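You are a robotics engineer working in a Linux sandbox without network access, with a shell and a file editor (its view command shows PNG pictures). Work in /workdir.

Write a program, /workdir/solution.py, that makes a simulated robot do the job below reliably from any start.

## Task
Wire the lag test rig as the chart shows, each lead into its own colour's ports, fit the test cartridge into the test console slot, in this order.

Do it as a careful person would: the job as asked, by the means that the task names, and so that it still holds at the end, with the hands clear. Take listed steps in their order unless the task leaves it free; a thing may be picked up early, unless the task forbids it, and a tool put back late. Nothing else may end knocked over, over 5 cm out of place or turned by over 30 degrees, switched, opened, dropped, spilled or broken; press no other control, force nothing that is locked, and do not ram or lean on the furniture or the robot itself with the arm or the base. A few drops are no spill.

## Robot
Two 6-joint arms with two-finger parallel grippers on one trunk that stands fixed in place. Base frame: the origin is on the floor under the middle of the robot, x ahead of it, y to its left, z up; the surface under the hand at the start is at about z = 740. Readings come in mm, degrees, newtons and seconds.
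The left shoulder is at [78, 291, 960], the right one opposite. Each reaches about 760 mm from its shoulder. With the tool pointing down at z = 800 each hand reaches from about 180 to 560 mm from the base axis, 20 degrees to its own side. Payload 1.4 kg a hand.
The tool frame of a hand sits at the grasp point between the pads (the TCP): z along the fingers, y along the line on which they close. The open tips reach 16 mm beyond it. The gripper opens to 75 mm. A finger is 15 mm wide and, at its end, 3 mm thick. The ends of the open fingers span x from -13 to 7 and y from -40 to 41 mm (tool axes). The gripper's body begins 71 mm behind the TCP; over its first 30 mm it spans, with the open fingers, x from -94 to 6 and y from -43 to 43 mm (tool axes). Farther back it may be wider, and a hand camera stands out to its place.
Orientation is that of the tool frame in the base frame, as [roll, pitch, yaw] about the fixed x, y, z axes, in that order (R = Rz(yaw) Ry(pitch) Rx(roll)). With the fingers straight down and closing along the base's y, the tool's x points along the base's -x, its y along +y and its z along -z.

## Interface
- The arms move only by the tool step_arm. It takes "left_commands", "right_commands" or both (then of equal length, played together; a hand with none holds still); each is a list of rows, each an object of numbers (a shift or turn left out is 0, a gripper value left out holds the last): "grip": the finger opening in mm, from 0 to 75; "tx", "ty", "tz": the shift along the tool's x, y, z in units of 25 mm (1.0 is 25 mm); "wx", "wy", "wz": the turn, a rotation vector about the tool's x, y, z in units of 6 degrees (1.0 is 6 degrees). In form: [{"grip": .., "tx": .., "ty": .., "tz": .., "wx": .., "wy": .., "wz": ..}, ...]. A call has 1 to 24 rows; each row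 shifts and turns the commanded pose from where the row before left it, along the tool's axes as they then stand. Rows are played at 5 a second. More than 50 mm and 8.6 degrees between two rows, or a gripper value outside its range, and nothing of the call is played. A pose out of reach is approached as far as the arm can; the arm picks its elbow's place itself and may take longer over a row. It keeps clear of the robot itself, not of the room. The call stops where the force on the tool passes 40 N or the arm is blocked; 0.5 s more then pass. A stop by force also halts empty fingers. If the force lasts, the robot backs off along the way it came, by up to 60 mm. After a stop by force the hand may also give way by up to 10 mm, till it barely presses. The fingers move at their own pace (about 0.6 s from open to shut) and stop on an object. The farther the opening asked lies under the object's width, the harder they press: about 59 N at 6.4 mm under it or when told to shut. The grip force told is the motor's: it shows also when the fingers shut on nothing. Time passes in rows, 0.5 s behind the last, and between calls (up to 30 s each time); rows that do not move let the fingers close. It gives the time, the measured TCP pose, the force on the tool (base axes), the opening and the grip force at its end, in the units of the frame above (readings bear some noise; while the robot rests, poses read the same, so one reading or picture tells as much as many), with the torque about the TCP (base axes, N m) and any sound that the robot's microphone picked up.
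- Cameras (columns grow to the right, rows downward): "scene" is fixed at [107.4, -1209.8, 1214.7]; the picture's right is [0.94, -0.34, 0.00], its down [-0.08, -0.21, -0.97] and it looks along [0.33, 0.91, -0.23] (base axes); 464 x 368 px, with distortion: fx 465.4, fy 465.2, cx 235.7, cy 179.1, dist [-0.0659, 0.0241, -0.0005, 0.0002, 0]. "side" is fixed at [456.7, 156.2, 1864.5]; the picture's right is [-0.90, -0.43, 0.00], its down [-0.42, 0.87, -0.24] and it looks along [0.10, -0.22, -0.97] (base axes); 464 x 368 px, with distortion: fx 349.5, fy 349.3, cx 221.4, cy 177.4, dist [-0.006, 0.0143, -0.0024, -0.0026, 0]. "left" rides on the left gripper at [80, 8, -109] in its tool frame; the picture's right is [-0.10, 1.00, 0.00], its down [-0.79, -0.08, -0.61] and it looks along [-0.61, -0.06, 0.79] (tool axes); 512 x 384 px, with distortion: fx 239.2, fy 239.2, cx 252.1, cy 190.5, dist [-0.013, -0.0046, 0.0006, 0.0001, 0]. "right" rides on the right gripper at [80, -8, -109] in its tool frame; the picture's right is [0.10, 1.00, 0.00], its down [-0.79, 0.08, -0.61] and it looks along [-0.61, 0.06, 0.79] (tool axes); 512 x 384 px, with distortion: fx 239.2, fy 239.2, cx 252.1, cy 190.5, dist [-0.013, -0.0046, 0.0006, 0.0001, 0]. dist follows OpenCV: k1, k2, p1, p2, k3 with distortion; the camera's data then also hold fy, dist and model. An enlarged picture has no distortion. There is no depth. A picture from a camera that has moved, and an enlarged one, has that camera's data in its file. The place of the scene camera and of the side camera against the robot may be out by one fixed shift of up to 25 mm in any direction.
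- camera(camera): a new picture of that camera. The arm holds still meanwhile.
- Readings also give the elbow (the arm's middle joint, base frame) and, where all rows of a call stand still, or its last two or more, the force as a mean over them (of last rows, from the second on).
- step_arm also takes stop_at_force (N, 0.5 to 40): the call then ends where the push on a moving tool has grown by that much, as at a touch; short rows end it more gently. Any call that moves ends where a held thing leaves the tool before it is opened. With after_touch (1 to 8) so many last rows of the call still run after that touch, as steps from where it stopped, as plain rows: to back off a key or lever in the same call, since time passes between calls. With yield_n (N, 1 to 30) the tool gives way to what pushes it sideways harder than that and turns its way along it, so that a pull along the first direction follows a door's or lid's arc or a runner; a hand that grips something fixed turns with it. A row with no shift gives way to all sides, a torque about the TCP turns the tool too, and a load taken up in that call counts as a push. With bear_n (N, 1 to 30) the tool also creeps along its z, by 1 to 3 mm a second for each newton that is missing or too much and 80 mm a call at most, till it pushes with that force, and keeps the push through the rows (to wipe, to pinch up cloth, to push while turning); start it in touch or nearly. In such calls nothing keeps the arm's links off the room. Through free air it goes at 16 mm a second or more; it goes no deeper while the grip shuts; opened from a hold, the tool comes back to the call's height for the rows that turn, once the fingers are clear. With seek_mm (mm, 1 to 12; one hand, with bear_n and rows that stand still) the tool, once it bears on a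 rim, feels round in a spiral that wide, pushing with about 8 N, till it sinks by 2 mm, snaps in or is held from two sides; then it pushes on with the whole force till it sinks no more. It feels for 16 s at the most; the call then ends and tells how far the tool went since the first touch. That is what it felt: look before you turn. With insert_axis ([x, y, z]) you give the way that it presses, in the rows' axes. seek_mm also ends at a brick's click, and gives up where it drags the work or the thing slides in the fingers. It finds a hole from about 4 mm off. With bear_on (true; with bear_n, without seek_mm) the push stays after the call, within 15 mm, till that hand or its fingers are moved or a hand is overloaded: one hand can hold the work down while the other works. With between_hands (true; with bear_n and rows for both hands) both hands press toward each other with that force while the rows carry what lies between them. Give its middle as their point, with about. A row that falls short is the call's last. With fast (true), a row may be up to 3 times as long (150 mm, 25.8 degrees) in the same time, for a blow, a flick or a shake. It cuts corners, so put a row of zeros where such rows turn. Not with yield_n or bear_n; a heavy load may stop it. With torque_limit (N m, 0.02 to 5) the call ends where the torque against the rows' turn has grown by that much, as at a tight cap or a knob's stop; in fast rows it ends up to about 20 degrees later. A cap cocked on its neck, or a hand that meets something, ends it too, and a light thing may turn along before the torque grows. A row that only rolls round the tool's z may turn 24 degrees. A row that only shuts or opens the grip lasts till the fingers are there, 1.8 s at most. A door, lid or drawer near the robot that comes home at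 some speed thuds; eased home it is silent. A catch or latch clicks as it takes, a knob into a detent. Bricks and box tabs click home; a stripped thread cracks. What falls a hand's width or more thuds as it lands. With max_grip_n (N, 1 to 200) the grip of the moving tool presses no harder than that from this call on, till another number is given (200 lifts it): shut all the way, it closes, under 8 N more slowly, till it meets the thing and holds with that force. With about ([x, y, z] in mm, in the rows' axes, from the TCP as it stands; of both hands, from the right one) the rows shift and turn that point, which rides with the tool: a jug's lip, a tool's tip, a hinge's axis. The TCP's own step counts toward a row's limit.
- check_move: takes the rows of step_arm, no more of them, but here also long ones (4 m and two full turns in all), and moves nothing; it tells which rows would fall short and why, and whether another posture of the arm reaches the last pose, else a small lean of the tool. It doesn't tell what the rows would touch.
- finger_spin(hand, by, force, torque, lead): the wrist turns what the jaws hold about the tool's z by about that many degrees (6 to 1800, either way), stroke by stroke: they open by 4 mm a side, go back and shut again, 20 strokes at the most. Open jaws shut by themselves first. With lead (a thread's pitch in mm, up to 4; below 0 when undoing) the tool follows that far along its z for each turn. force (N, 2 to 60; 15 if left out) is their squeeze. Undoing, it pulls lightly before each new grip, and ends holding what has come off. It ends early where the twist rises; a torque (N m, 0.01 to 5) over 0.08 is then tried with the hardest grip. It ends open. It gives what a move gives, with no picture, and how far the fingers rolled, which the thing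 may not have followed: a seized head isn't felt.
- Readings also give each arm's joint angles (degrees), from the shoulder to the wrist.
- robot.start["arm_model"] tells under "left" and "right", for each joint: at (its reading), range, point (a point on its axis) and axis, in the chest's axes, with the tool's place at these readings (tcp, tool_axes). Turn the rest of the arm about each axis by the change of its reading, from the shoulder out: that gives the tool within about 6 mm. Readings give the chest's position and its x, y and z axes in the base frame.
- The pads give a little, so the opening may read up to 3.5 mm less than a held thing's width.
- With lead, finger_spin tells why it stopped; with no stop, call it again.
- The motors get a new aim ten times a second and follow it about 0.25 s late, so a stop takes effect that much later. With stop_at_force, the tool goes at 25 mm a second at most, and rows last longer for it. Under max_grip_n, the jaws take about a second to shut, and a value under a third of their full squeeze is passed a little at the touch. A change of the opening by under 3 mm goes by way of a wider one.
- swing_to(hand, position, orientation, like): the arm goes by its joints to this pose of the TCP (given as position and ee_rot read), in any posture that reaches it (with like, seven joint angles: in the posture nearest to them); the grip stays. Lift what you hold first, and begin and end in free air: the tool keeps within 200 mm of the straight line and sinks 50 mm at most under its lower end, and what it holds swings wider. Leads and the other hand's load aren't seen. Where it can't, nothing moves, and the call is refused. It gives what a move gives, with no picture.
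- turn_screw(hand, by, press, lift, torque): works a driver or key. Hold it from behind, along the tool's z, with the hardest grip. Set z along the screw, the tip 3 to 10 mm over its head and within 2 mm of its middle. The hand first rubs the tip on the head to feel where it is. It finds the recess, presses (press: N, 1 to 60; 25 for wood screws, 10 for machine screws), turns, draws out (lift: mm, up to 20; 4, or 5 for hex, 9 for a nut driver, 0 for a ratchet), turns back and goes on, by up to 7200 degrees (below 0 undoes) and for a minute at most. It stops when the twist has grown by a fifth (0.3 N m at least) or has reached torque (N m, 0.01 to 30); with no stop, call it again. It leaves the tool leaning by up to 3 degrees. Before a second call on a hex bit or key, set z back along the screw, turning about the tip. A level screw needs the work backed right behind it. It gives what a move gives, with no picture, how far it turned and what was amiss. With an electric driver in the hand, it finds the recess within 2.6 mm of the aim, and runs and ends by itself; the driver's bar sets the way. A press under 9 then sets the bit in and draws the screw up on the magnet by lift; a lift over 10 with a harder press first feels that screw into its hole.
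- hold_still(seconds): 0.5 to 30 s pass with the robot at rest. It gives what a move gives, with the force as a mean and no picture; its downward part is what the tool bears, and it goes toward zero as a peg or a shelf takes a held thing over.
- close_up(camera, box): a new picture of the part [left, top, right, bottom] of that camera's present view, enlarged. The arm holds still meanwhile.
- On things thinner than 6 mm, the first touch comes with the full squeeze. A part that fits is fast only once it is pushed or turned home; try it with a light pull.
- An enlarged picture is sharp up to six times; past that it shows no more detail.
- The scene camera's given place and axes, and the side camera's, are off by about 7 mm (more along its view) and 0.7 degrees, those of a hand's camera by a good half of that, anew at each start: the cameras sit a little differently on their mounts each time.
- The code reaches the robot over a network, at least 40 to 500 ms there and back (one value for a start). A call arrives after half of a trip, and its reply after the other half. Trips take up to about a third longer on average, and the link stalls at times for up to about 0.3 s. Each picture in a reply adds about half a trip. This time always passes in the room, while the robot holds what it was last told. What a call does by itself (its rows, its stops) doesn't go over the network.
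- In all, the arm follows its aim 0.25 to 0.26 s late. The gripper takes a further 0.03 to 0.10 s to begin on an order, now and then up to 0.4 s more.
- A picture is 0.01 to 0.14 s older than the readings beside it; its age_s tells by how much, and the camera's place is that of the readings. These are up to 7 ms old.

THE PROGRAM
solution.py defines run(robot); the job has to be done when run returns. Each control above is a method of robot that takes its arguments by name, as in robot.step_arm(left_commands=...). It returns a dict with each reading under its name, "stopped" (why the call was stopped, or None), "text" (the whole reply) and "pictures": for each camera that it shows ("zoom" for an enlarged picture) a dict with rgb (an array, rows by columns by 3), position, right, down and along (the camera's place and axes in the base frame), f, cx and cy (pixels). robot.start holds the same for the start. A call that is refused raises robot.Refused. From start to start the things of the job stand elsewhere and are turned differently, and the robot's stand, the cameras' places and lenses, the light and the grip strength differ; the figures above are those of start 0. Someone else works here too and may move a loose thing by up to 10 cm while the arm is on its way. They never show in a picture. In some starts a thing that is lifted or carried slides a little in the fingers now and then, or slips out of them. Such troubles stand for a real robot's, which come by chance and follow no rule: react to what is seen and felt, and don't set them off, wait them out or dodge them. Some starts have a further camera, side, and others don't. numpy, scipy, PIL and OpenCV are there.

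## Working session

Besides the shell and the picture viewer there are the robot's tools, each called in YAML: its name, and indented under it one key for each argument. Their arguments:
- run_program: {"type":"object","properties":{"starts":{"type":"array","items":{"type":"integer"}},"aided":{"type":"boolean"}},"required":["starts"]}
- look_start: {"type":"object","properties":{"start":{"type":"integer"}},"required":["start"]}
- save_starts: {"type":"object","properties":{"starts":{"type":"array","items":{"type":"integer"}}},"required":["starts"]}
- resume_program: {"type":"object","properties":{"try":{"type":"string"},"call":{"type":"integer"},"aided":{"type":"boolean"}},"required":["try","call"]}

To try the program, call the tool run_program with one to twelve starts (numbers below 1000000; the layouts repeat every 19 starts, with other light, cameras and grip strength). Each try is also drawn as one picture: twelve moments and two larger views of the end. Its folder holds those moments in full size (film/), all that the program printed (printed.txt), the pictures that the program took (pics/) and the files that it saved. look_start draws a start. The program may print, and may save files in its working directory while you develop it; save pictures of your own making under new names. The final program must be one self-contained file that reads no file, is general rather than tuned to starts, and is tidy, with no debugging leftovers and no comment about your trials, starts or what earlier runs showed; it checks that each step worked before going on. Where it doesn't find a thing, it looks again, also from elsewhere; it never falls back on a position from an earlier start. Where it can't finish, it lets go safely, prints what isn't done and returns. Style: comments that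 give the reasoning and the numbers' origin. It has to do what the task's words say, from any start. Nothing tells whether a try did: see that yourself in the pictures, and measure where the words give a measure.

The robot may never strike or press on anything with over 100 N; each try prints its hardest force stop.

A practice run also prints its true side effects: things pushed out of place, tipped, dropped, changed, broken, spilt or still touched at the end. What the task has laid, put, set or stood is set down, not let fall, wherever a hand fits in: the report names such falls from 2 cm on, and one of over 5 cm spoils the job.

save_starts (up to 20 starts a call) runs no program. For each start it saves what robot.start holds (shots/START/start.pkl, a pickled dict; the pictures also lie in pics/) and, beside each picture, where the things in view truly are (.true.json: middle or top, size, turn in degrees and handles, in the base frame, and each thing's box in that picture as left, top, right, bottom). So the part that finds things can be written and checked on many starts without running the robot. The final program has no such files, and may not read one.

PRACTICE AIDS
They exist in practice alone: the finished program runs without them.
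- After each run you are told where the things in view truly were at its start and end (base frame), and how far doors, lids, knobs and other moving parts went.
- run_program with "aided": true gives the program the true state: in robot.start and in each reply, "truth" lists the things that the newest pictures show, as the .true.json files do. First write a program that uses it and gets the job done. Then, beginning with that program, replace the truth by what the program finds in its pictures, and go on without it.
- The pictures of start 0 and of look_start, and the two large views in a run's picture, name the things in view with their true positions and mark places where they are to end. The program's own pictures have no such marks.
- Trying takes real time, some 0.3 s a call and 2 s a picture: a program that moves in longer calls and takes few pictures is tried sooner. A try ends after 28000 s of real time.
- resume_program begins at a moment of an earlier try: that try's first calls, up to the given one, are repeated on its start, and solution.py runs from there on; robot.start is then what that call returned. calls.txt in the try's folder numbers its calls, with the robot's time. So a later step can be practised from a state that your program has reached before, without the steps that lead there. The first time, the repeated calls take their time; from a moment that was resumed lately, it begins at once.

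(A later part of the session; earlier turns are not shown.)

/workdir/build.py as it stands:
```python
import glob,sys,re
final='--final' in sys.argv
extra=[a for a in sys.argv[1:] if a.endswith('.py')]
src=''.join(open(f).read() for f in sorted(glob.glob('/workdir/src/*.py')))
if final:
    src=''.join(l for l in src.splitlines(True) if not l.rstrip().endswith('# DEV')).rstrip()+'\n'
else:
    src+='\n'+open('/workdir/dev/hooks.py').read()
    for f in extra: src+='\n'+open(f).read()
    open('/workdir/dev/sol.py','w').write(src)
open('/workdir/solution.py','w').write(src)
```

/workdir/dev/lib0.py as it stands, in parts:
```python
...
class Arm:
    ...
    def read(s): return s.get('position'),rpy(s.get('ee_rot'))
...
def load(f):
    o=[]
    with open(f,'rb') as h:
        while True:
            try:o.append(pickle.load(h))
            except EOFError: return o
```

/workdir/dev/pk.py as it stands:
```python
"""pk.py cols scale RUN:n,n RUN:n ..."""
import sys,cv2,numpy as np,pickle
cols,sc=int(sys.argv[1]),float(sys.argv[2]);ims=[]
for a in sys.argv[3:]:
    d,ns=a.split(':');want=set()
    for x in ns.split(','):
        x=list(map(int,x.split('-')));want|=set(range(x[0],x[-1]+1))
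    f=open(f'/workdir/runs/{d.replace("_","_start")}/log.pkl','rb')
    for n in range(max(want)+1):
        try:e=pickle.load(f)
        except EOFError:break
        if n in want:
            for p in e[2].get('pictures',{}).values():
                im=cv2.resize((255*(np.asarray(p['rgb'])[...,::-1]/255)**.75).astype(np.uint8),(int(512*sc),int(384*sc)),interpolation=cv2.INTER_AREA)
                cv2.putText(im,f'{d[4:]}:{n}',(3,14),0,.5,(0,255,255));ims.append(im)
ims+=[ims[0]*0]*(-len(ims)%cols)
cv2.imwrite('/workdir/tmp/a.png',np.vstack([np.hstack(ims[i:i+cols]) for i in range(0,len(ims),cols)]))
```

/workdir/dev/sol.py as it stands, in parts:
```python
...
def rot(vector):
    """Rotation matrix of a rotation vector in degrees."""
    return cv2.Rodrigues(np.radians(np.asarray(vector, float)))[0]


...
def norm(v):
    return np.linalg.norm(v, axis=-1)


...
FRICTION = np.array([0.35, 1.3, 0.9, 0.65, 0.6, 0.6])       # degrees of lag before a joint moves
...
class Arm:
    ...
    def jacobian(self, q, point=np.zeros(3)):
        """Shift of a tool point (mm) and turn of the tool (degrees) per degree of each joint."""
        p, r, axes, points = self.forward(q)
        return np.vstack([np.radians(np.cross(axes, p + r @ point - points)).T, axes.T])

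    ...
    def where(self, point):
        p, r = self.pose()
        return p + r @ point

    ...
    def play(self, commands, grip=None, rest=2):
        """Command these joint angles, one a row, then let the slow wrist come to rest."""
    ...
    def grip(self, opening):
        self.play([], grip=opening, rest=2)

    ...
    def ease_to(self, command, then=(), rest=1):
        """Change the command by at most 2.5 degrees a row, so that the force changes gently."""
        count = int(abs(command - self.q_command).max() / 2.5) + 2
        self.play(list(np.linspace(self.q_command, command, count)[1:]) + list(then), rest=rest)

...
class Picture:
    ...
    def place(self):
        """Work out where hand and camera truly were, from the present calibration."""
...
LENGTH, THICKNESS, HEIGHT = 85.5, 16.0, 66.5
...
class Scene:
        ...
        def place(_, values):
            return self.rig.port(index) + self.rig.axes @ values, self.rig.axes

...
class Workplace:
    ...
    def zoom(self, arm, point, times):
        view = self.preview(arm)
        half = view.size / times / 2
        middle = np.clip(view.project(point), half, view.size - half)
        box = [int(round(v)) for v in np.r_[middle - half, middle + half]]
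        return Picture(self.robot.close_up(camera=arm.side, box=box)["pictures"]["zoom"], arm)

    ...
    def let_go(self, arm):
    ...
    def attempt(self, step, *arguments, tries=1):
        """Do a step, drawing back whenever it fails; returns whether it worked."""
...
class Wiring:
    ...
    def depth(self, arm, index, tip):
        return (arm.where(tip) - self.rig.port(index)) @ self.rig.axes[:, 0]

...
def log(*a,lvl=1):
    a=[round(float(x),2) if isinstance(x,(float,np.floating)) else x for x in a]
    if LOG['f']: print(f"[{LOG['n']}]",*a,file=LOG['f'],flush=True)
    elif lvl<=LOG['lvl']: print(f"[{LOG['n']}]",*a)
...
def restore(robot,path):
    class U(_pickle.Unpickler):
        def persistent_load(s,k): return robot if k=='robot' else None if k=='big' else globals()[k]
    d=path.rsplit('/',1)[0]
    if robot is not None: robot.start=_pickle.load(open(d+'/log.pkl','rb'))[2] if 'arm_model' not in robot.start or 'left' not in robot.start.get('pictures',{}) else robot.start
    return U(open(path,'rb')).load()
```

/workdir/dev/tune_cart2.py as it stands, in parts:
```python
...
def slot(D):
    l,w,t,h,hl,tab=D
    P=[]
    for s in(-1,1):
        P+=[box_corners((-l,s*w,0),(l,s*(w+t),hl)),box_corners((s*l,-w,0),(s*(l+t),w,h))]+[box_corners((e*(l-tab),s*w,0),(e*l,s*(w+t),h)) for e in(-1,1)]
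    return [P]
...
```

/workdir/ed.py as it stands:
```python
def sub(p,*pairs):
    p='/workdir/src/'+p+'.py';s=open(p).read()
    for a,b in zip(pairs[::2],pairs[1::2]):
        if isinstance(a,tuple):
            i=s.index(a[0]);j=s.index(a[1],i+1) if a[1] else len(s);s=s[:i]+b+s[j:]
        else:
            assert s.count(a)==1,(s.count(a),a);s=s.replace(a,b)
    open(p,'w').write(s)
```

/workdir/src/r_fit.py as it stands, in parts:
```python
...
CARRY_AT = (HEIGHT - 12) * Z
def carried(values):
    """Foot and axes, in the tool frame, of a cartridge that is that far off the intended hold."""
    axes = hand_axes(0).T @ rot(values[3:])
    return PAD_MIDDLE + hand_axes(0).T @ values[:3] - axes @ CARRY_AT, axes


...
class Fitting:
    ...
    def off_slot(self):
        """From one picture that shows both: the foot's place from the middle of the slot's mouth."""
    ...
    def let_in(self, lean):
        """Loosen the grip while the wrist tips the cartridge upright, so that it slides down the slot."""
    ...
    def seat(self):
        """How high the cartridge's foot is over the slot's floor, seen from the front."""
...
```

```bash
cd /workdir && cat > dev/t51.py <<'EOF'
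import pickle,numpy as np,sys,re
np.set_printoptions(precision=1,suppress=True,linewidth=200)
for a in sys.argv[1:]:
    d='/workdir/runs/'+a.replace('_','_start')
    t=open(d+'/log.txt').read()
    n=int(re.findall(r'\[(\d+)\] slot ',t)[-1])
    f=open(d+'/log.pkl','rb');print(a,n,re.findall(r'enter (\S+)',t))
    for i in range(n+7):
        e=pickle.load(f)
        if i>=n-3 and e[0]=='step_arm':
            r=e[2];print('  ',i,np.array(r['left_position']),np.array(r['left_ee_rot']),np.array(r['left_joint angles'])[[0,1,3,4,5,6]],r['left_finger_gap'],np.array(r['left_wrist_force']),r.get('heard',''))
EOF
python3 dev/t51.py 028_1009 025_78 028_1007 025_65 023_46 025_57 028_1008
```

```text
028_1009 959 ['15.0']
   956 [604.7 325.5 870.9] [167.6  -2.2  88.4] [  2.6  56.4  47.8  63.4  92.3 -89.5] 15.2 [ 2.9 -0.3  0.4] 
   957 [602.  325.8 854.7] [169.4  -2.2  88.4] [  2.6  58.5  47.3  63.7  92.3 -89.4] 15.2 [-7.3  0.2  2. ] 
   958 [602.2 326.1 854.5] [169.4  -2.4  88.4] [  2.6  58.6  47.2  63.7  92.5 -89.5] 15.2 [-9.1 -1.2  1.7] 
   960 [613.8 327.3 860.2] [166.7  -2.3  88.6] [  2.5  58.8  46.1  61.8  92.5 -89.5] 15.2 [-9.1 -0.1 -2.4] 
   961 [615.5 326.7 860.5] [166.2  -2.4  88.6] [  2.6  58.7  46.2  61.3  92.6 -89.5] 28.0 [-5.7 -0.3 -1.5] 
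   963 [615.9 326.5 860.7] [166.1  -2.4  88.6] [  2.6  58.7  46.2  61.3  92.6 -89.5] 50.2 [-6.9 -0.4 -2.3] 
   964 [544.8 325.3 914.3] [160.9  -2.2  88.7] [  3.1  31.4  82.8  46.7  92.7 -89. ] 50.0 [ 5.8  1.6 -0.2] 
   965 [553.8 308.4 898.9] [178.9  38.  178.7] [-0.9 27.3 94.8 19.9 89.8 -1.7] 75.0 [ 6.6 -1.1 -1.3] 
025_78 754 ['14.5']
   751 [603.7 324.6 870.9] [168.   -1.5  88.3] [  2.6  56.7  47.2  64.1  91.7 -89.5] 15.1 [-4.6  0.3 -1.3] 
   752 [603.3 324.7 853.9] [169.3  -1.5  88.3] [  2.5  58.7  47.   63.7  91.6 -89.5] 15.1 [-10.6  -0.6   0.8] 
   753 [604.  324.  851.9] [169.3  -1.4  88.1] [  2.6  59.   46.9  63.5  91.5 -89.6] 15.1 [-9.9 -0.1 -0.7] 
   755 [605.8 323.7 852.6] [168.8  -1.3  88.1] [  2.6  58.9  47.   63.   91.5 -89.6] 15.1 [-2.9 -0.4 -0.6] 
   756 [617.6 323.2 855.2] [165.8  -1.3  88.2] [  2.6  58.8  47.2  59.9  91.4 -89.6] 28.3 [ 0.6  0.  -0.7] 
   758 [618.3 322.9 855.7] [165.6  -1.3  88.2] [  2.6  58.7  47.2  59.6  91.5 -89.6] 50.1 [ 1.4  0.5 -0.8] 
   759 [550.1 325.  912.8] [159.3  -1.5  88.4] [  2.8  31.3  83.7  44.3  91.8 -89.4] 50.1 [9.1 0.3 0.7] 
   760 [551.4 308.4 897.5] [178.7  37.9 178.5] [-0.8 27.  95.5 19.6 89.8 -1.9] 75.0 [ 8.9 -0.5  1. ] 
028_1007 580 ['13.5']
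   577 [606.5 273.9 870.5] [167.9   1.4  85.7] [  7.1  58.5  43.2  66.1  89.2 -86.9] 15.0 [ 0.9  0.7 -1.5] 
   578 [604.8 275.  853.5] [169.6   1.   85.9] [  7.1  60.6  43.   65.9  89.6 -86.9] 15.0 [-9.8  1.5  1.1] 
   579 [604.6 275.2 851.4] [169.7   1.1  86.6] [  7.1  60.9  42.7  66.   89.6 -86.1] 15.0 [-9.8  1.8  1. ] 
   581 [605.4 275.1 852.4] [169.4   1.1  86.7] [  7.1  60.8  42.9  65.7  89.6 -86. ] 15.0 [ 2.4 -0.4  1.5] 
   582 [616.8 273.7 854.9] [166.5   1.3  86.7] [  7.1  60.8  42.8  62.9  89.6 -86. ] 28.2 [-0.9 -0.2 -0.7] 
   584 [619.5 273.8 855.5] [165.9   1.4  86.7] [  7.   60.7  43.   62.2  89.6 -86. ] 50.0 [ 5.9 -0.3  0.2] 
   585 [549.8 275.6 913.7] [160.6   1.2  86.6] [  8.1  32.8  80.3  47.5  90.5 -85.1] 50.0 [9.3 0.1 0.9] 
   586 [552.2 260.7 906.6] [-179.6   39.8  177.2] [ 4.7 25.6 96.3 18.3 90.9  1.5] 75.1 [ 8.4 -1.9 -0.8] 
025_65 651 ['13.5']
   648 [603.9 322.3 866.3] [168.1   0.2  88.3] [  2.3  56.9  47.4  63.8  89.9 -89.4] 15.2 [ 6.5 -0.2  0.7] 
   649 [602.5 323.1 852.6] [169.2   0.   88.4] [  2.3  58.2  47.9  63.   90.1 -89.4] 15.2 [-1.4  0.4  5. ] 
   650 [602.7 323.4 852.1] [169.2  -0.1  88.5] [  2.3  58.4  47.7  63.1  90.3 -89.3] 15.2 [-10.    1.1   4.6] 
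   652 [603.7 322.8 852.9] [168.9  -0.3  88.4] [  2.4  58.2  47.9  62.8  90.4 -89.3] 15.2 [ 5.3 -0.8  3.9] 
   653 [603.3 323.5 853.3] [169.   -0.3  88.5] [  2.3  58.3  47.8  63.   90.4 -89.3] 28.3 [ 1.  -0.5  0.1] 
   654 [612.5 323.  866.5] [167.8  -0.3  88.5] [  2.3  60.2  41.3  66.3  90.4 -89.3] 28.3 [-14.8   0.6  -1.1] 
   655 [612.1 322.7 866.5] [168.2  -0.3  88.4] [  2.3  60.7  40.4  67.1  90.4 -89.3] 50.1 [-16.1   1.4  -1.3] 
   656 [550.1 323.9 927.9] [162.6  -0.5  88.4] [  2.6  33.6  75.4  53.6  90.7 -89.2] 50.1 [9.6 0.4 1.8] 
   657 [288.  270.1 986.5] [178.8   4.5 178.9] [  7.5  -3.7 106.1  73.2  91.7   6.3] 50.1 [ 4.4 -1.8  1.1] 
023_46 667 ['14.0']
   664 [607.  325.9 875.3] [169.   -0.9  88.9] [  2.2  60.3  39.1  69.7  91.1 -89. ] 15.3 [-11.5   0.2  -2.5] 
   665 [603.9 326.6 857.4] [170.9  -1.   88.9] [  2.2  62.2  39.1  69.6  91.2 -89. ] 15.3 [-6.1  0.2  1.1] 
   666 [604.2 326.5 855.8] [171.   -1.1  88.7] [  2.2  62.4  39.1  69.5  91.2 -89.3] 15.3 [-3.   0.6  1.6] 
   668 [605.2 326.7 856.4] [170.7  -1.1  88.7] [  2.2  62.3  39.2  69.3  91.3 -89.3] 15.3 [2.6 0.5 2.1] 
   669 [616.6 326.  858.5] [168.1  -1.1  88.8] [  2.2  62.6  38.7  66.9  91.3 -89.3] 28.2 [-6.4  0.5 -1.5] 
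   671 [616.1 326.  858.4] [168.1  -1.1  88.8] [  2.2  62.3  39.1  66.7  91.3 -89.3] 50.3 [-0.4 -0.8  0.2] 
   672 [547.2 327.3 916.2] [161.5  -1.   88.7] [  2.4  32.3  80.5  48.7  91.3 -89.2] 50.3 [11.1  0.   1.7] 
   673 [550.9 308.  902.7] [178.6  38.9 178.7] [-0.8 25.9 96.4 18.8 90.1 -1.6] 75.1 [ 8.  -1.3 -0.5] 
025_57 563 ['13.5']
   560 [604.7 273.9 869.5] [168.1   2.4  87. ] [  6.9  58.3  43.7  66.   88.4 -85.6] 15.2 [ 0.   0.7 -0.8] 
   561 [603.8 275.  853.1] [169.5   1.9  87.1] [  6.9  60.4  43.3  65.7  88.8 -85.7] 15.2 [-11.6   1.3   0.2] 
   562 [603.9 275.1 853. ] [169.7   1.8  87.1] [  6.9  60.9  42.4  66.4  88.9 -85.7] 15.2 [-2.7  1.3  3. ] 
   564 [605.2 275.  853.8] [169.5   1.8  87.1] [  6.9  61.   42.1  66.4  89.  -85.7] 15.2 [-5.5  1.   0.1] 
   565 [615.  274.  855.9] [167.1   2.   87.1] [  6.9  60.9  42.1  63.9  88.9 -85.7] 28.1 [-3.   0.4 -1.5] 
   567 [615.2 273.8 856.1] [167.   2.  87.] [  6.9  60.9  42.   64.   89.  -85.7] 50.2 [-5.2  0.5 -0.7] 
   568 [544.4 274.1 912.4] [161.5   1.7  86.8] [  8.2  32.5  80.7  48.3  90.  -84.6] 50.2 [10.  -0.7  1.2] 
   569 [552.7 261.1 904.6] [-179.9   39.9  177.2] [ 4.7 25.8 96.6 17.8 91.2  1.5] 74.9 [ 8.5 -1.5 -0.9] 
028_1008 592 ['12.5']
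   589 [603.3 329.1 870.9] [168.7   1.9  93. ] [  1.2  59.   42.1  67.5  89.  -85.5] 15.1 [-5.5  0.6 -2. ] 
   590 [601.6 328.5 851.6] [170.5   1.8  92.7] [  1.3  61.2  41.9  67.3  88.9 -85.7] 15.1 [-12.8  -0.4   0.9] 
   591 [601.6 329.1 850.8] [170.6   1.7  92.7] [  1.3  61.6  41.3  67.6  89.  -85.8] 15.1 [-13.4   0.7   0.8] 
   593 [602.4 328.8 851.6] [170.4   1.7  92.7] [  1.3  61.5  41.4  67.4  88.9 -85.8] 15.1 [-6.3  0.5 -1.3] 
   594 [613.1 328.5 853.6] [167.8   1.9  92.6] [  1.3  61.4  41.5  64.8  88.9 -85.8] 28.1 [ 0.6 -0.3 -0.1] 
   596 [614.5 328.3 854.2] [167.4   1.9  92.5] [  1.3  61.3  41.6  64.3  89.  -85.9] 50.2 [ 5.7 -0.4  0.4] 
   597 [544.  324.9 911.6] [161.8   2.4  92.2] [  1.9  32.5  80.7  48.5  89.  -85.4] 50.2 [10.2  1.   0.4] 
   598 [553.7 309.7 907.1] [-176.6   40.3 -175.5] [-1.9 25.2 97.2 17.2 88.3  2. ] 75.0 [ 8.3 -1.1 -0.1] 
```

```bash
cd /workdir && cat > dev/t52.py <<'EOF'
import pickle,numpy as np,sys,re,glob
np.set_printoptions(precision=1,suppress=True,linewidth=200)
rows=[]
for d in sorted(glob.glob('/workdir/runs/0*_start*')):
    try:t=open(d+'/log.txt').read()
    except: continue
    en=re.findall(r'\] enter (\S+)\n',t)
    if not en: continue
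    s=re.findall(r'\[(\d+)\] slot \[[^]]*\] \S+ \[([^]]*)\]',t)
    if not s: continue
    o=[np.array(x[1].split(),float) for x in s]
    seats=re.findall(r'\] seat \[([^]]*)\] (\S+)',t)
    for k,x in enumerate(o):
        if -7.5<x[2]<4: rows.append((x[2],d[14:],en[0],x,'LAST' if k==len(o)-1 else '->'+str(o[k+1]),[(round(float(a.split()[2]),1),b) for a,b in seats]))
for r in sorted(rows,key=lambda r:r[0]): print(*r[1:])
EOF
python3 dev/t52.py
```

```text
025_start65 13.5 [ 0.7  0.4 -7.5] LAST [(1.5, '0.82'), (-0.2, '0.81')]
025_start94 11.5 [ 0.6  1.  -7.3] LAST [(2.3, '0.86'), (1.0, '0.85')]
027_start66 8.5 [ 0.9 -0.6 -7.2] LAST [(0.4, '0.83'), (-0.9, '0.82')]
017_start8 13.0 [ 0.7  0.4 -7.1] ->[ 0.9  0.3 -8.3] [(1.7, '0.83'), (0.5, '0.83')]
024_start53 9.5 [-0.9 -3.8 -6.7] ->[ 0.6  5.  -1.9] [(2.3, '0.81'), (1.0, '0.83')]
020_start39 12.5 [ 0.6 -0.1 -6.5] LAST [(1.1, '0.81'), (-0.4, '0.8')]
023_start41 10.5 [ 0.9 -0.7 -6.5] LAST [(1.2, '0.9'), (-0.2, '0.87')]
025_start69 4.0 [ 0.1 -0.7 -6.3] LAST [(1.8, '0.83'), (0.5, '0.82')]
018_start31 4.0 [-0.6 -1.4 -5.7] LAST [(2.3, '0.88'), (0.9, '0.88')]
017_start10 10.5 [ 0.3  0.6 -5.1] ->[ 0.6  0.7 -8.5] [(1.9, '0.81'), (0.6, '0.8')]
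017_start7 9.5 [ 0.1  0.1 -5. ] ->[  0.6   0.  -10. ] [(0.9, '0.88'), (-0.2, '0.87')]
028_start1009 15.0 [-0.   2.7 -4.8] LAST [(8.3, '0.3')]
024_start75 11.5 [-0.   0.9 -4.5] LAST [(2.5, '0.83'), (1.1, '0.81')]
023_start54 4.0 [-3.2  0.6 -4.1] ->[-0.1 -1.1 -9.8] [(0.8, '0.82'), (-0.3, '0.83')]
020_start28 8.5 [ 0.5 -4.  -2.1] ->[ 1.6 -4.  -2.1] [(0.5, '0.82'), (-1.0, '0.82')]
020_start28 8.5 [ 1.6 -4.  -2.1] ->[ 2.9  0.3 10.8] [(0.5, '0.82'), (-1.0, '0.82')]
024_start53 9.5 [ 0.1  4.7 -2.1] ->[ 5.8  5.9 17.6] [(2.3, '0.81'), (1.0, '0.83')]
024_start53 9.5 [ 0.6  5.  -1.9] ->[ 0.1  4.7 -2.1] [(2.3, '0.81'), (1.0, '0.83')]
020_start27 13.5 [ 2.5 -0.4 -1.7] ->[ 2.8 -0.3 -1.5] [(1.1, '0.82'), (0.1, '0.81')]
020_start27 13.5 [ 2.8 -0.3 -1.5] ->[0.5 1.5 6.8] [(1.1, '0.82'), (0.1, '0.81')]
023_start51 9.5 [7.8 0.2 0.1] ->[9.3 2.8 1.3] [(1.3, '0.82'), (-0.1, '0.82')]
023_start51 9.5 [9.3 2.8 1.3] ->[6.7 2.4 6.6] [(1.3, '0.82'), (-0.1, '0.82')]
020_start39 12.5 [ 4.2 -1.1  2.9] ->[9.4 0.7 3.1] [(1.1, '0.81'), (-0.4, '0.8')]
020_start39 12.5 [9.4 0.7 3.1] ->[ 0.6 -0.1 -6.5] [(1.1, '0.81'), (-0.4, '0.8')]
020_start39 12.5 [ 8.2 -0.7  3.3] ->[ 4.2 -1.1  2.9] [(1.1, '0.81'), (-0.4, '0.8')]
```

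```bash
cd /workdir && cp -r src src_v5 && python3 - <<'EOF'
import sys;sys.path.insert(0,'dev')
from ed import sub
sub('r_fit',
'''            for size in (1.8, 3.0):
''','''            for size, depth in ((1.8, 6.0), (3.0, 4.5)):
''',
'''                if offset[2] < -3.5 and abs(offset[0]) < 2.5 and abs(offset[1]) < -0.7 * offset[2]:
                    return self.let_in(lean)
''','''                if in_mouth(offset, depth) and self.let_in(lean):
                    return
''',
('    def let_in(self, lean):','    def seat(self):'),
'''    def let_in(self, lean):
        """Loosen the grip while the wrist tips the cartridge upright, so that it slides down the slot.

        A foot that only rests on the chamfer rides up it instead; then the grip is kept, and False returned.
        """
        arm = self.arm
        angle = CARRY_AT[2] * np.radians(lean) / norm(arm.jacobian(arm.q)[:3, 3])
        arm.ease_to(arm.at_rest - (angle + FRICTION[3]) * np.eye(6)[3], rest=2)
        self.in_slot = in_mouth(self.off_slot(), 4.0)
        if self.in_slot:
            arm.grip(THICKNESS + 12)
            self.place.zoom(arm, arm.where(carried(self.hold)[0] + [25, 0, -15]), 3)  # DEV
            self.place.let_go(arm)
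        return self.in_slot

''',
'''class Fitting:
''','''def in_mouth(offset, depth):
    """Whether a foot that far from the middle of the slot's mouth is in it by that depth."""
    return offset[2] < -depth and abs(offset[0]) < 2.5 and abs(offset[1]) < -0.4 * offset[2]


class Fitting:
''')
EOF
cat dev/ed.py; sed -n '/def let_in/,/def press_home/p' src/r_fit.py
```

```text
    def let_in(self, lean):
        """Loosen the grip while the wrist tips the cartridge upright, so that it slides down the slot.

        A foot that only rests on the chamfer rides up it instead; then the grip is kept, and False returned.
        """
        arm = self.arm
        angle = CARRY_AT[2] * np.radians(lean) / norm(arm.jacobian(arm.q)[:3, 3])
        arm.ease_to(arm.at_rest - (angle + FRICTION[3]) * np.eye(6)[3], rest=2)
        self.in_slot = in_mouth(self.off_slot(), 4.0)
        if self.in_slot:
            arm.grip(THICKNESS + 12)
            self.place.zoom(arm, arm.where(carried(self.hold)[0] + [25, 0, -15]), 3)  # DEV
            self.place.let_go(arm)
        return self.in_slot

    def seat(self):
        """How high the cartridge's foot is over the slot's floor, seen from the front."""
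        def seated(_, values):
            return slot + values[:3], self.rig.axes @ rot(values[3:]) @ rot(90 * Z)

        place, slot = self.place, self.rig.world(SLOT_AT)
        place.face(self.arm, slot + 23 * Z, 230, tilt=58)
        picture = place.zoom(self.arm, slot + 13 * Z, 2.5)
        self.rig.align(picture, place.plugged)
        fit = max((Fit([(picture, picture.clear(1))], seated, cartridge_outline, [0, 0, z, 0, 0, 0],
                       [0.7, 1, 4, 2, 3, 0.5], 3) for z in (0, 4, 8)), key=Fit.share)
        log("seat", fit.values, fit.share(), fit.doubt)  # DEV
        if fit.share() < 0.5:
            self.in_slot = False
            raise Failed("the cartridge does not show in the slot")
        return fit.values[2]

    def press_home(self):cat: dev/ed.py: No such file or directory
```

```bash
cd /workdir && cat > dev/exp10.py <<'EOF'
_in=in_mouth;_n=[0]
def in_mouth(o,d):
    _n[0]+=1
    return True if _n[0]==1 and o[2]<-3 else _in(o,d)
def _run(robot):
    f=restore(robot,'/workdir/runs/028_start1009/ck_949.pkl')[0];place=f.place
    place.attempt(f.enter)
    place.attempt(f.fit,tries=3)
    print(f.home)
EOF
python3 build.py dev/exp10.py
```

```text
(no output)
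```

resume_program:
  try: "028_start1009"
  call: 949

```text
start 1009: the program ran to its end; ended at 1494 s after 34 calls; force stops 0; side effects: none; picture: runs/029_start1009/film.png
truly, at the start (base frame, mm): yellow lead middle [367.0, 194.0, 743.0]; yellow plug middle [479.0, 217.0, 746.0], turned -90.0 degrees; yellow plug middle [479.0, 171.0, 746.0], turned -90.0 degrees; white lead middle [403.0, 440.0, 738.0]; white plug middle [508.0, 393.0, 746.0], turned -126.0 degrees; white plug middle [480.0, 356.0, 746.0], turned -127.0 degrees; green lead middle [329.0, 43.0, 743.0]; green plug middle [443.0, 33.0, 746.0], turned -106.0 degrees; green plug middle [430.0, -11.0, 746.0], turned -106.0 degrees; blue lead middle [305.0, 133.0, 743.0]; blue plug middle [419.0, 130.0, 746.0], turned -103.0 degrees; blue plug middle [409.0, 85.0, 746.0], turned -103.0 degrees; red lead middle [357.0, -122.0, 744.0]; red plug middle [454.0, -65.0, 746.0], turned -71.0 degrees; red plug middle [469.0, -108.0, 746.0], turned -71.0 degrees; black lead middle [411.0, -368.0, 743.0]
truly, at the end (base frame, mm): yellow lead middle [443.0, 258.0, 757.0]; yellow plug middle [548.0, 338.0, 770.0], turned -90.0 degrees; yellow plug middle [548.0, 203.0, 770.0], turned -90.0 degrees; white lead middle [440.0, 241.0, 756.0]; white plug middle [548.0, 302.0, 770.0], turned -91.0 degrees; white plug middle [548.0, 169.0, 770.0], turned -90.0 degrees; green lead middle [442.0, 43.0, 755.0]; green plug middle [548.0, 119.0, 770.0], turned -89.0 degrees; green plug middle [548.0, -19.0, 770.0], turned -90.0 degrees; blue lead middle [442.0, 29.0, 758.0]; blue plug middle [548.0, 85.0, 770.0], turned -90.0 degrees; blue plug middle [547.0, -53.0, 770.0],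 turned -90.0 degrees; red lead middle [465.0, -54.0, 759.0]; red plug middle [548.0, 51.0, 770.0], turned -89.0 degrees; red plug middle [547.0, -87.0, 770.0], turned -90.0 degrees; black lead middle [439.0, -204.0, 754.0]
enter: left arm: the robot holds the hand off
True
```

```bash
cd /workdir && cut -c1-220 runs/029_start1009/log.txt | grep -v -E "nudge|settle"; python3 dev/pk.py 4 0.7 029_1009:1-34
```

```text
[0] enter 15.0
[3] carried [ 0.3   0.14  1.09  0.08  0.25 -0.1 ] 0.85 [0.2  0.17 0.68 0.1  0.26 0.25]
[3] slot [-0.43 -0.14  0.12] 0.83 [ 3.64 -3.31 13.61] 0.24 [  2.35  56.76  46.51  64.54  90.66 -89.58]
[12] carried [-1.36  0.02  2.62  0.06  0.23 -0.09] 0.83 [0.22 0.17 0.52 0.1  0.26 0.25]
[12] slot [-0.6   0.29 -0.01] 0.77 [ 1.86  0.85 -9.55] -0.28 [  2.34  59.54  46.54  63.38  91.18 -90.06]
[14] carried [-1.44  0.02  3.17  0.03  0.15 -0.07] 0.86 [0.21 0.16 0.45 0.09 0.24 0.24]
[14] slot [ 1.   -0.51  0.01] 0.78 [ 1.74  1.05 -8.03] -0.19 [  2.37  59.84  45.78  63.55  91.23 -89.9 ]
[15] STOP ['t: 1459.4', "left hand out of reach, approached as far as the arm can: row 1 (row 1: the arm can't take that pose from this posture; short by 0.0 mm and 5.0 degrees)", "left joints allow a turn about the tool
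[15] FAILED enter left arm: the robot holds the hand off
[18] STOP ['t: 1462.3', "left hand out of reach, approached as far as the arm can: row 1 (row 1: the arm can't take that pose from this posture; short by 16.0 mm and 1.0 degrees)", "left joints allow a turn about the too
[21] STOP ['t: 1467.9', "left joints allow a turn about the tool's z of: [20.0, -210.0]", 'stops so far: 1', 'stopped in row 13 (left hand): the arm was blocked; the commanded pose is now the measured one']
[24] resync [-0.04 -0.38  0.5  -1.01  0.12 -0.03]
[26]   align [-6.12 -6.12] 0.0 0.0
[26] seat [-0.19  0.99  1.26  0.01 -0.01 -0.27] 0.81 [0.3  0.13 0.14 0.16 0.34 0.33]
[29] SOUND heard snap
[29] press 33 6 [-0.06 -1.56 -0.45] snap [ 1.4 -0.4  8.9]
[30] press 33 10 [-0.43 -1.36 -0.22] snap [ 4.5 -0.3 15. ]
[34]   align [-5.99 -5.99] 0.0 0.0
[34] seat [-0.53  1.37 -0.53 -0.02 -0.   -0.29] 0.81 [0.29 0.14 0.14 0.18 0.32 0.34]
[34] END real 66.99 cpu 2.48
```

View /workdir/tmp/a.png

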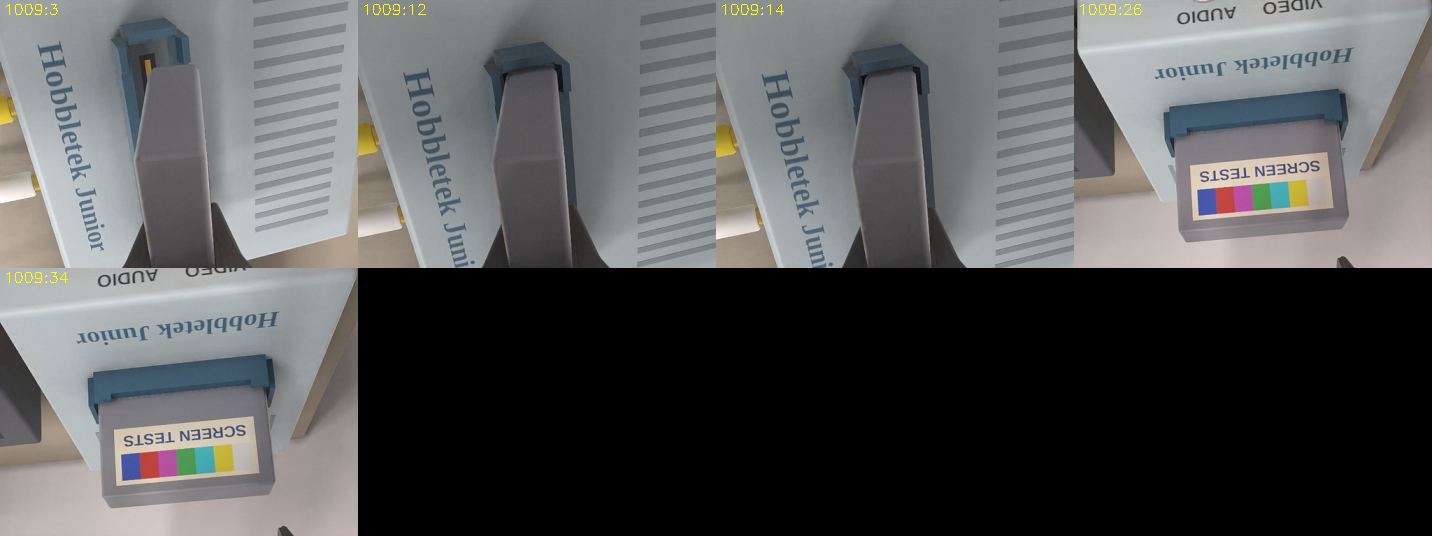

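```bash
cd /workdir && cat > dev/t53.py <<'EOF'
import pickle,numpy as np,sys,re
np.set_printoptions(precision=1,suppress=True,linewidth=200)
d='/workdir/runs/'+sys.argv[1].replace('_','_start');a,b=map(int,sys.argv[2:4])
f=open(d+'/log.pkl','rb')
for i in range(b+1):
    e=pickle.load(f)
    if i>=a and e[0]=='step_arm':
        s='left' if 'left_commands' in e[1] else 'right'
        r=e[2];rows=e[1][s+'_commands']
        print(i,r['t'],np.array(r[s+'_position']),np.array(r[s+'_ee_rot']),np.array(r[s+'_joint angles'])[[0,1,3,4,5,6]],r[s+'_finger_gap'],np.array(r[s+'_wrist_force']),len(rows),'sum',np.array([sum(x.get(k,0) for x in rows) for k in ('tx','ty','tz','wx','wy','wz')])*[25,25,25,6,6,6])
        for l in r['text'].split('\n'):
            if not l.startswith(('left_','right_','chest','t:')) and 'allow a turn' not in l: print('      ',l)
EOF
python3 dev/t53.py 029_1009 9 25; grep STOP runs/02[3-8]*/log.txt | cut -c1-260
```

```text
9 1449.6 [604.1 325.7 868.9] [167.8  -1.4  87.8] [  2.4  56.4  48.1  63.3  91.4 -90.1] 15.2 [ 2.3 -0.6 -1.1] 2 sum [-0.6 -0.2  0.1  0.1 -0.3  0.3]
10 1451.6 [603.5 325.6 852.3] [169.3  -1.4  87.8] [  2.4  58.6  47.5  63.2  91.4 -90.1] 15.2 [-10.3  -0.9   1.1] 7 sum [ -0.6 -15.4  36.4   4.2  -0.1   0.1]
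11 1455.8 [604.6 325.3 848.1] [169.4  -1.2  87.8] [  2.4  59.4  46.9  63.1  91.3 -90.1] 15.2 [-7.2  0.2  0.6] 18 sum [-0.3  0.  -0.6 -0.  -0.  -0.1]
13 1457.3 [606.4 325.2 849.1] [169.1  -1.3  87.9] [  2.4  59.6  46.3  63.2  91.3 -89.9] 15.2 [-11.2   0.   -2.4] 4 sum [  0.   28.8 -17.1  -6.7  -0.2  -0.2]
15 1459.4 [604.8 323.9 848.7] [169.3  -1.2  87.9] [  2.5  59.3  47.   63.   91.3 -89.9] 28.0 [ 1.2 -0.6 -0.4] 2 sum [0. 0. 0. 0. 0. 0.]
       left hand out of reach, approached as far as the arm can: row 1 (row 1: the arm can't take that pose from this posture; short by 0.0 mm and 5.0 degrees)
16 1460.4 [604.8 324.5 846.1] [174.3  -1.2  88. ] [  2.4  72.1  21.9  80.3  91.3 -89.7] 28.4 [-5.5  0.7 -0.5] 2 sum [-2.4 -7.3  3.4  1.5  0.1  0.1]
17 1461.5 [613.9 324.1 843.4] [172.1  -1.2  88. ] [  2.5  71.5  24.   76.7  91.3 -89.7] 50.2 [ 8.3 -0.6 -0.7] 2 sum [0. 0. 0. 0. 0. 0.]
18 1462.3 [610.  323.9 832.9] [173.9  -1.3  87.9] [  2.5  74.2  20.6  79.1  91.3 -89.7] 50.2 [ 3.8 -0.3 -2.7] 12 sum [ -3.1 -60.2 -70.2  -0.8   0.3  -0.2]
       left hand out of reach, approached as far as the arm can: row 1 (row 1: the arm can't take that pose from this posture; short by 16.0 mm and 1.0 degrees)
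19 1463.3 [622.1 324.6 850.2] [170.3  -1.2  88. ] [  2.3  73.9  17.7  78.7  91.3 -89.9] 50.2 [-0.2  0.   0.2] 2 sum [ 2.  -3.2  8.   1.1 -0.3  0.3]
20 1464.2 [621.8 324.6 850.1] [170.4  -1.2  88. ] [  2.3  73.9  17.7  78.8  91.3 -89.9] 50.2 [-0.6  0.4  0.6] 2 sum [0. 0. 0. 0. 0. 0.]
21 1467.9 [544.3 327.2 893. ] [165.5  -1.3  87.8] [  2.4  36.   79.   50.5  91.3 -90.1] 50.2 [-5.1  0.3 -2.1] 13 sum [  0.  -39.1 -97.2 -10.    0.5  -0.3]
       stops so far: 1
       stopped in row 13 (left hand): the arm was blocked; the commanded pose is now the measured one
22 1472.9 [282.7 278.  980. ] [179.    2.8 178.7] [  5.7  -3.5 107.6  73.1  91.2   4.4] 50.2 [ 4.4 -1.6  1.8] 22 sum [  62.3 -225.  -142.2   11.3   10.5  -90.5]
       stops so far: 1
23 1474.7 [ 303.   246.3 1011.2] [-176.5   14.9  170.1] [ 10.1  -8.8 104.9  69.   86.6   0.2] 50.2 [-1.2  1.1 -2.7] 6 sum [-38.7 -34.4 -35.4   6.3 -14.6  10.4]
       stops so far: 1
24 1476.5 [285.  272.6 985.4] [-179.5    4.8  177.5] [  6.1  -4.8 107.3  72.7  89.8   3.6] 50.2 [-0.7 -0.7  1.7] 6 sum [ 44.   32.9  30.3  -6.3  14.6 -10.4]
       stops so far: 1
25 1479.5 [553.6 307.4 902. ] [178.2  39.  177.8] [-0.7 26.4 95.9 18.6 90.  -2.2] 75.0 [-6.6 -0.5 -1. ] 12 sum [-215.3   47.6  167.9   -1.6  -35.9    1.2]
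       stops so far: 1
runs/023_start40/log.txt:[56] STOP ['t: 116.4', "left joints allow a turn about the tool's z of: [20.0, -230.0]", 'stops so far: 1, the hardest at 53 N', 'stopped in row 17 (left hand): the force on the tool passed its limit at 53 N (the readings are from afte
runs/023_start40/log.txt:[62] STOP ['t: 133.9', "left joints allow a turn about the tool's z of: [0.0, -200.0]", 'stops so far: 2, the hardest at 61 N', 'stopped in row 20 (left hand): the force on the tool passed its limit at 61 N (the readings are from after
runs/023_start40/log.txt:[68] STOP ['t: 150.7', "left joints allow a turn about the tool's z of: [20.0, -230.0]", 'stops so far: 3, the hardest at 61 N', 'stopped in row 18 (left hand): the force on the tool passed its limit at 56 N (the readings are from afte
runs/023_start40/log.txt:[74] STOP ['t: 167.4', "left joints allow a turn about the tool's z of: [20.0, -230.0]", 'stops so far: 4, the hardest at 63 N', 'stopped in row 19 (left hand): the force on the tool passed its limit at 63 N (the readings are from afte
runs/023_start40/log.txt:[80] STOP ['t: 184.9', "left joints allow a turn about the tool's z of: [20.0, -220.0]", 'stops so far: 5, the hardest at 63 N', 'stopped in row 18 (left hand): the force on the tool passed its limit at 58 N (the readings are from afte
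runs/023_start50/log.txt:[197] STOP ['t: 307.6', "left hand out of reach, approached as far as the arm can: row 4 (row 4: the arm would meet the robot's body; short by 40.0 mm and 2.0 degrees)", "left joints allow a turn about the tool's z of: [0.0, -110.0]"]
runs/023_start50/log.txt:[198] STOP ['t: 308.4', "left hand out of reach, approached as far as the arm can: row 1 (row 1: the arm would meet the robot's body; short by 4.0 mm and 1.0 degrees)", "left joints allow a turn about the tool's z of: [0.0, -110.0]"]
runs/023_start50/log.txt:[225] STOP ['t: 348.2', "left hand out of reach, approached as far as the arm can: row 3 (row 3: the arm would meet the robot's body; short by 23.0 mm and 1.0 degrees)", "left joints allow a turn about the tool's z of: [0.0, -110.0]"]
runs/023_start51/log.txt:[187] STOP ['t: 289.2', "left joints allow a turn about the tool's z of: [100.0, -140.0]", 'stopped in row 10 (left hand): the held thing left the tool; the commanded pose is now the measured one']
runs/023_start51/log.txt:[215] STOP ['t: 330.1', "left joints allow a turn about the tool's z of: [100.0, -140.0]", 'stopped in row 1 (left hand): the held thing left the tool; the commanded pose is now the measured one']
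runs/023_start54/log.txt:[229] STOP ['t: 375.7', "right joints allow a turn about the tool's z of: [90.0, -140.0]", 'stops so far: 1', 'stopped in row 11 (right hand): the arm was blocked; the commanded pose is now the measured one']
runs/023_start55/log.txt:[293] STOP ['t: 526.3', "right joints allow a turn about the tool's z of: [120.0, -120.0]", 'stopped in row 7 (right hand): the held thing left the tool; the commanded pose is now the measured one']
runs/023_start56/log.txt:[58] STOP ['t: 95.7', "left joints allow a turn about the tool's z of: [30.0, -200.0]", 'stops so far: 1, the hardest at 48 N', 'stopped in row 9 (left hand): the force on the tool passed its limit at 48 N (the readings are from after 
runs/023_start56/log.txt:[64] STOP ['t: 111.5', "left joints allow a turn about the tool's z of: [20.0, -230.0]", 'stops so far: 2, the hardest at 49 N', 'stopped in row 21 (left hand): the force on the tool passed its limit at 49 N (the readings are from afte
runs/023_start56/log.txt:[70] STOP ['t: 126.8', "left joints allow a turn about the tool's z of: [20.0, -230.0]", 'stops so far: 3, the hardest at 49 N', 'stopped in row 20 (left hand): the force on the tool passed its limit at 49 N (the readings are from afte
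runs/023_start56/log.txt:[76] STOP ['t: 142.2', "left joints allow a turn about the tool's z of: [20.0, -230.0]", 'stops so far: 4, the hardest at 53 N', 'stopped in row 20 (left hand): the force on the tool passed its limit at 53 N (the readings are from afte
runs/023_start56/log.txt:[82] STOP ['t: 157.7', "left joints allow a turn about the tool's z of: [20.0, -230.0]", 'stops so far: 5, the hardest at 53 N', 'stopped in row 20 (left hand): the force on the tool passed its limit at 50 N (the readings are from afte
runs/024_start53/log.txt:[212] STOP ['t: 325.4', "right joints allow a turn about the tool's z of: [140.0, -110.0]", 'stops so far: 1, the hardest at 40 N', 'stopped in row 4 (right hand): the force on the tool passed its limit at 40 N (the readings are from a
runs/024_start75/log.txt:[365] STOP ['t: 588.6', "right joints allow a turn about the tool's z of: [30.0, -210.0]", 'stops so far: 1, the hardest at 40 N', 'stopped in row 1 (right hand): the force on the tool passed its limit at 40 N (the readings are from af
runs/025_start65/log.txt:[653] STOP ['t: 997.0', "left hand out of reach, approached as far as the arm can: row 1 (row 1: the arm can't take that pose from this posture; short by 0.0 mm and 3.0 degrees)", "left joints allow a turn about the tool's z of: [20.0,
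runs/025_start73/log.txt:[141] STOP ['t: 246.8', "left joints allow a turn about the tool's z of: [130.0, -110.0]", 'stops so far: 1', 'stopped in row 5 (left hand): the arm was blocked; the commanded pose is now the measured one']
runs/027_start113/log.txt:[630] STOP ['t: 992.6', "right joints allow a turn about the tool's z of: [170.0, -70.0]", 'stopped in row 7 (right hand): the held thing left the tool; the commanded pose is now the measured one']
runs/027_start67/log.txt:[327] STOP ['t: 487.1', "right joints allow a turn about the tool's z of: [160.0, -80.0]", 'stopped in row 8 (right hand): the held thing left the tool; the commanded pose is now the measured one']
```

```bash
cd /workdir && python3 build.py && cat > dev/t54.py <<'EOF'
import pickle,numpy as np,sys,re,glob
sys.path.insert(0,'/workdir/dev')
import sol
from sol import *
np.set_printoptions(precision=1,suppress=True,linewidth=200)
out=[]
for d in sorted(glob.glob('/workdir/runs/02[4578]_start*')):
    t=open(d+'/log.txt').read()
    m=re.findall(r'\[(\d+)\] enter (\S+)\n',t)
    if not m or float(m[-1][1])<11: continue
    n0=int(m[-1][0]);n=int(re.findall(r'\[(\d+)\] slot ',t)[-1])
    try: F=restore(None,f'{d}/ck_{n0}.pkl')[0]
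    except Exception as e: print(d,e);continue
    p,r=F.arm.command
    f=open(d+'/log.pkl','rb')
    for i in range(n+3):
        e=pickle.load(f)
        if i>n0 and e[0]=='step_arm':
            for x in e[1]['left_commands']:
                p=p+r@np.array([x.get(k,0) for k in ('tx','ty','tz')])*25; r=r@rot(6*np.array([x.get(k,0.) for k in ('wx','wy','wz')]))
            if i==n+1: a=p-e[2]['left_position'];fo=np.array(e[2]['left_wrist_force']);to=np.array(e[2]['left_wrist_torque'])
            if i==n+2: out.append((round(norm(a),1),d[14:],m[-1][1],a,fo,to*10,p-e[2]['left_position'],'out of reach' in e[2]['text'],F.arm.errors[:6]))
for o in sorted(out,key=lambda o:o[0]):print(*o)
EOF
time python3 dev/t54.py
```

```text
8.6 028_start1009 15.0 [ 7.5 -1.4  4.1] [-9.1 -0.1 -2.4] [-0.1  1.1  0.7] [ 5.8 -0.8  3.8] False [-0.2  0.2 -0.  -3.7 -0.6  1.7]
8.8 024_start75 11.5 [ 7.4 -0.8 -4.7] [5.9 0.1 5.4] [-2.6  1.6 -0.3] [ 2.7 -0.8 -2.8] False [ 0.3 -0.5  0.  -0.3  2.3 -2.6]
12.9 024_start48 11.0 [12.8 -1.2  0.3] [-4.2  0.6 -0.5] [ 0.3  0.3 -0.3] [ 3.8  0.1 -1.6] False [-0.6  0.1 -0.6  1.8 -1.1  1.3]
13.6 028_start1013 11.0 [13.4  1.   2.3] [-11.1   0.3  -0.4] [-0.2  0.2 -1.1] [3.  1.9 0.1] False [-0.   0.5  0.3 -0.9  0.   1.2]
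13.8 024_start56 12.0 [13.7 -1.9  0.2] [2.5 0.  2.1] [-1.6  1.1 -0.7] [ 3.1 -1.5 -1.6] False [ 0.5 -0.5  0.1 -0.6  2.2 -2.7]
14.5 025_start65 13.5 [14.4 -0.9 -1.7] [ 5.3 -0.8  3.9] [-0.5  1.8 -0.1] [14.8 -1.6 -2.1] True [-0.2 -0.2 -0.  -2.2 -0.9  1. ]
15.9 025_start94 11.5 [15.2  0.   4.4] [ 1.1 -0.3  1.8] [-0.7  0.7 -1.3] [5.  0.  2.3] False [ 0.4 -0.5  0.1 -0.6  2.2 -2.6]
15.9 027_start68 11.0 [14.7  1.6  5.7] [-6.3  0.2 -0.3] [ 0.1  0.3 -0.4] [4.2 0.7 3.5] False [ 0.   0.  -0.   0.5  0.4 -1.1]
16.3 027_start113 12.0 [15.1  4.3  4.5] [-17.8   0.9  -3.8] [-0.3  0.4 -0.9] [ 4.1  4.  -0.1] False [ 0.4 -0.6  0.  -0.4  2.3 -2.6]
16.8 027_start67 11.5 [16.2 -0.3  4.6] [ 1.4 -0.1  1.7] [-0.7  2.3 -0.8] [5.1 1.  2.6] False [-0.5  0.  -0.6  1.8 -1.2  1.3]
17.1 028_start1006 11.5 [15.3  2.6  7.3] [-0.2  0.  -0.2] [ 0.1  0.9 -1. ] [5.  2.7 5.4] False [ 0.4 -0.4 -0.1 -0.3  2.4 -2.5]
17.3 025_start57 13.5 [15.1 -2.3  8. ] [-5.5  1.   0.1] [-0.6  0.7 -1.4] [ 5.3 -1.3  5.9] False [ 0.5  0.1  0.  -1.7  2.4  2.8]
18.8 024_start52 13.0 [16.1 -3.5  9.1] [0.5 0.8 0.7] [-0.2  0.9  0.1] [ 4.4 -2.7  6.6] False [-0.2  0.1  0.2 -1.8 -2.1  0. ]
18.9 028_start1008 12.5 [16.5 -1.   9.1] [-6.3  0.5 -1.3] [ 0.2  0.  -2.1] [ 5.8 -0.7  7.1] False [ 0.3  0.1  0.4 -2.   0.6 -2.4]
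19.0 025_start77 12.0 [17.8 -0.5  6.5] [-13.8   0.2  -3.2] [-0.1  0.2 -1.6] [ 8.7 -0.2  4.1] False [ 0.2  0.2  0.1 -1.8  0.5 -2.5]
19.0 028_start1007 13.5 [17.  -1.9  8.1] [ 2.4 -0.4  1.5] [-0.1  2.  -0.7] [ 5.6 -0.5  5.6] False [ 0.4  0.  -0.  -1.7  2.5  2.7]
20.3 024_start40 15.0 [18.8  0.5  7.5] [0.2 0.5 1.5] [-0.5  2.  -1.1] [6.7 1.1 4.7] False [ 0.   0.1  0.3 -3.8 -0.7  1.7]
21.0 025_start78 14.5 [18.2 -1.5 10.3] [-2.9 -0.4 -0.6] [ 0.3  1.2 -0.9] [ 6.4 -1.   7.7] False [-0.   0.3  0.1 -3.7 -0.6  1.9]
21.7 024_start59 14.5 [19.7  0.8  9. ] [-0.2 -0.1  0.7] [-0.1  1.6 -0.7] [7.8 1.6 6.1] False [-0.1  0.2  0.4 -4.  -0.6  1.9]
22.7 027_start71 12.5 [20.4 -1.8  9.8] [10.  -1.1  4. ] [-1.1  2.5 -0.6] [ 8.9 -0.9  7.4] False [-0.2  0.  -0.  -1.6 -2.   0. ]
real	0m5.027s
user	0m0.794s
sys	0m1.219s
```

```bash
cd /workdir && python3 - <<'EOF'
import sys;sys.path.insert(0,'dev')
from ed import sub
sub('r_fit',
('    def let_in(self, lean):','    def seat(self):'),
'''    def let_in(self, lean):
        """Loosen the grip while the wrist tips the cartridge upright, so that it slides down the slot.

        The wrist leads by 6 mm beforehand, so the near finger stays with it as the fingers part. A foot
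        that only rests on the chamfer rides up it then; in that case the grip is kept and False returned.
        """
        arm, wrist = self.arm, np.eye(6)[3]
        per_mm, way = wrist / norm(arm.jacobian(arm.q)[:3, 3]), CARRY_AT[2] * np.radians(lean)
        start = arm.at_rest - FRICTION * wrist
        arm.ease_to(start - min(way, 6) * per_mm, rest=2)
        self.in_slot = in_mouth(self.off_slot(), 4.0)
        if self.in_slot:
            arm.play(np.linspace(arm.q_command, start - way * per_mm, 4), grip=THICKNESS + 12)
            self.place.zoom(arm, arm.where(carried(self.hold)[0] + [25, 0, -15]), 3)  # DEV
            self.place.let_go(arm)
        return self.in_slot

''')
EOF
python3 build.py dev/exp10.py
```

```text
(no output)
```

resume_program:
  try: "028_start1009"
  call: 949

```text
start 1009: the program ran to its end; ended at 1490 s after 31 calls; force stops 0; side effects: none; picture: runs/030_start1009/film.png
truly, at the start (base frame, mm): yellow lead middle [367.0, 194.0, 743.0]; yellow plug middle [479.0, 217.0, 746.0], turned -90.0 degrees; yellow plug middle [479.0, 171.0, 746.0], turned -90.0 degrees; white lead middle [403.0, 440.0, 738.0]; white plug middle [508.0, 393.0, 746.0], turned -126.0 degrees; white plug middle [480.0, 356.0, 746.0], turned -127.0 degrees; green lead middle [329.0, 43.0, 743.0]; green plug middle [443.0, 33.0, 746.0], turned -106.0 degrees; green plug middle [430.0, -11.0, 746.0], turned -106.0 degrees; blue lead middle [305.0, 133.0, 743.0]; blue plug middle [419.0, 130.0, 746.0], turned -103.0 degrees; blue plug middle [409.0, 85.0, 746.0], turned -103.0 degrees; red lead middle [357.0, -122.0, 744.0]; red plug middle [454.0, -65.0, 746.0], turned -71.0 degrees; red plug middle [469.0, -108.0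, 746.0], turned -71.0 degrees; black lead middle [411.0, -368.0, 743.0]
truly, at the end (base frame, mm): yellow lead middle [443.0, 258.0, 757.0]; yellow plug middle [548.0, 338.0, 770.0], turned -90.0 degrees; yellow plug middle [548.0, 203.0, 770.0], turned -90.0 degrees; white lead middle [440.0, 241.0, 756.0]; white plug middle [548.0, 302.0, 770.0], turned -91.0 degrees; white plug middle [548.0, 169.0, 770.0], turned -90.0 degrees; green lead middle [442.0, 43.0, 755.0]; green plug middle [548.0, 119.0, 770.0], turned -89.0 degrees; green plug middle [548.0, -19.0, 770.0], turned -90.0 degrees; blue lead middle [442.0, 29.0, 758.0]; blue plug middle [548.0, 85.0, 770.0], turned -90.0 degrees; blue plug middle [547.0, -53.0, 770.0], turned -90.0 degrees; red lead middle [465.0, -54.0, 759.0]; red plug middle [548.0, 51.0, 770.0], turned -89.0 degrees; red plug middle [547.0, -87.0, 770.0], turned -90.0 degrees; black lead middle [439.0, -204.0, 754.0]
enter: left arm: the robot holds the hand off
True
```

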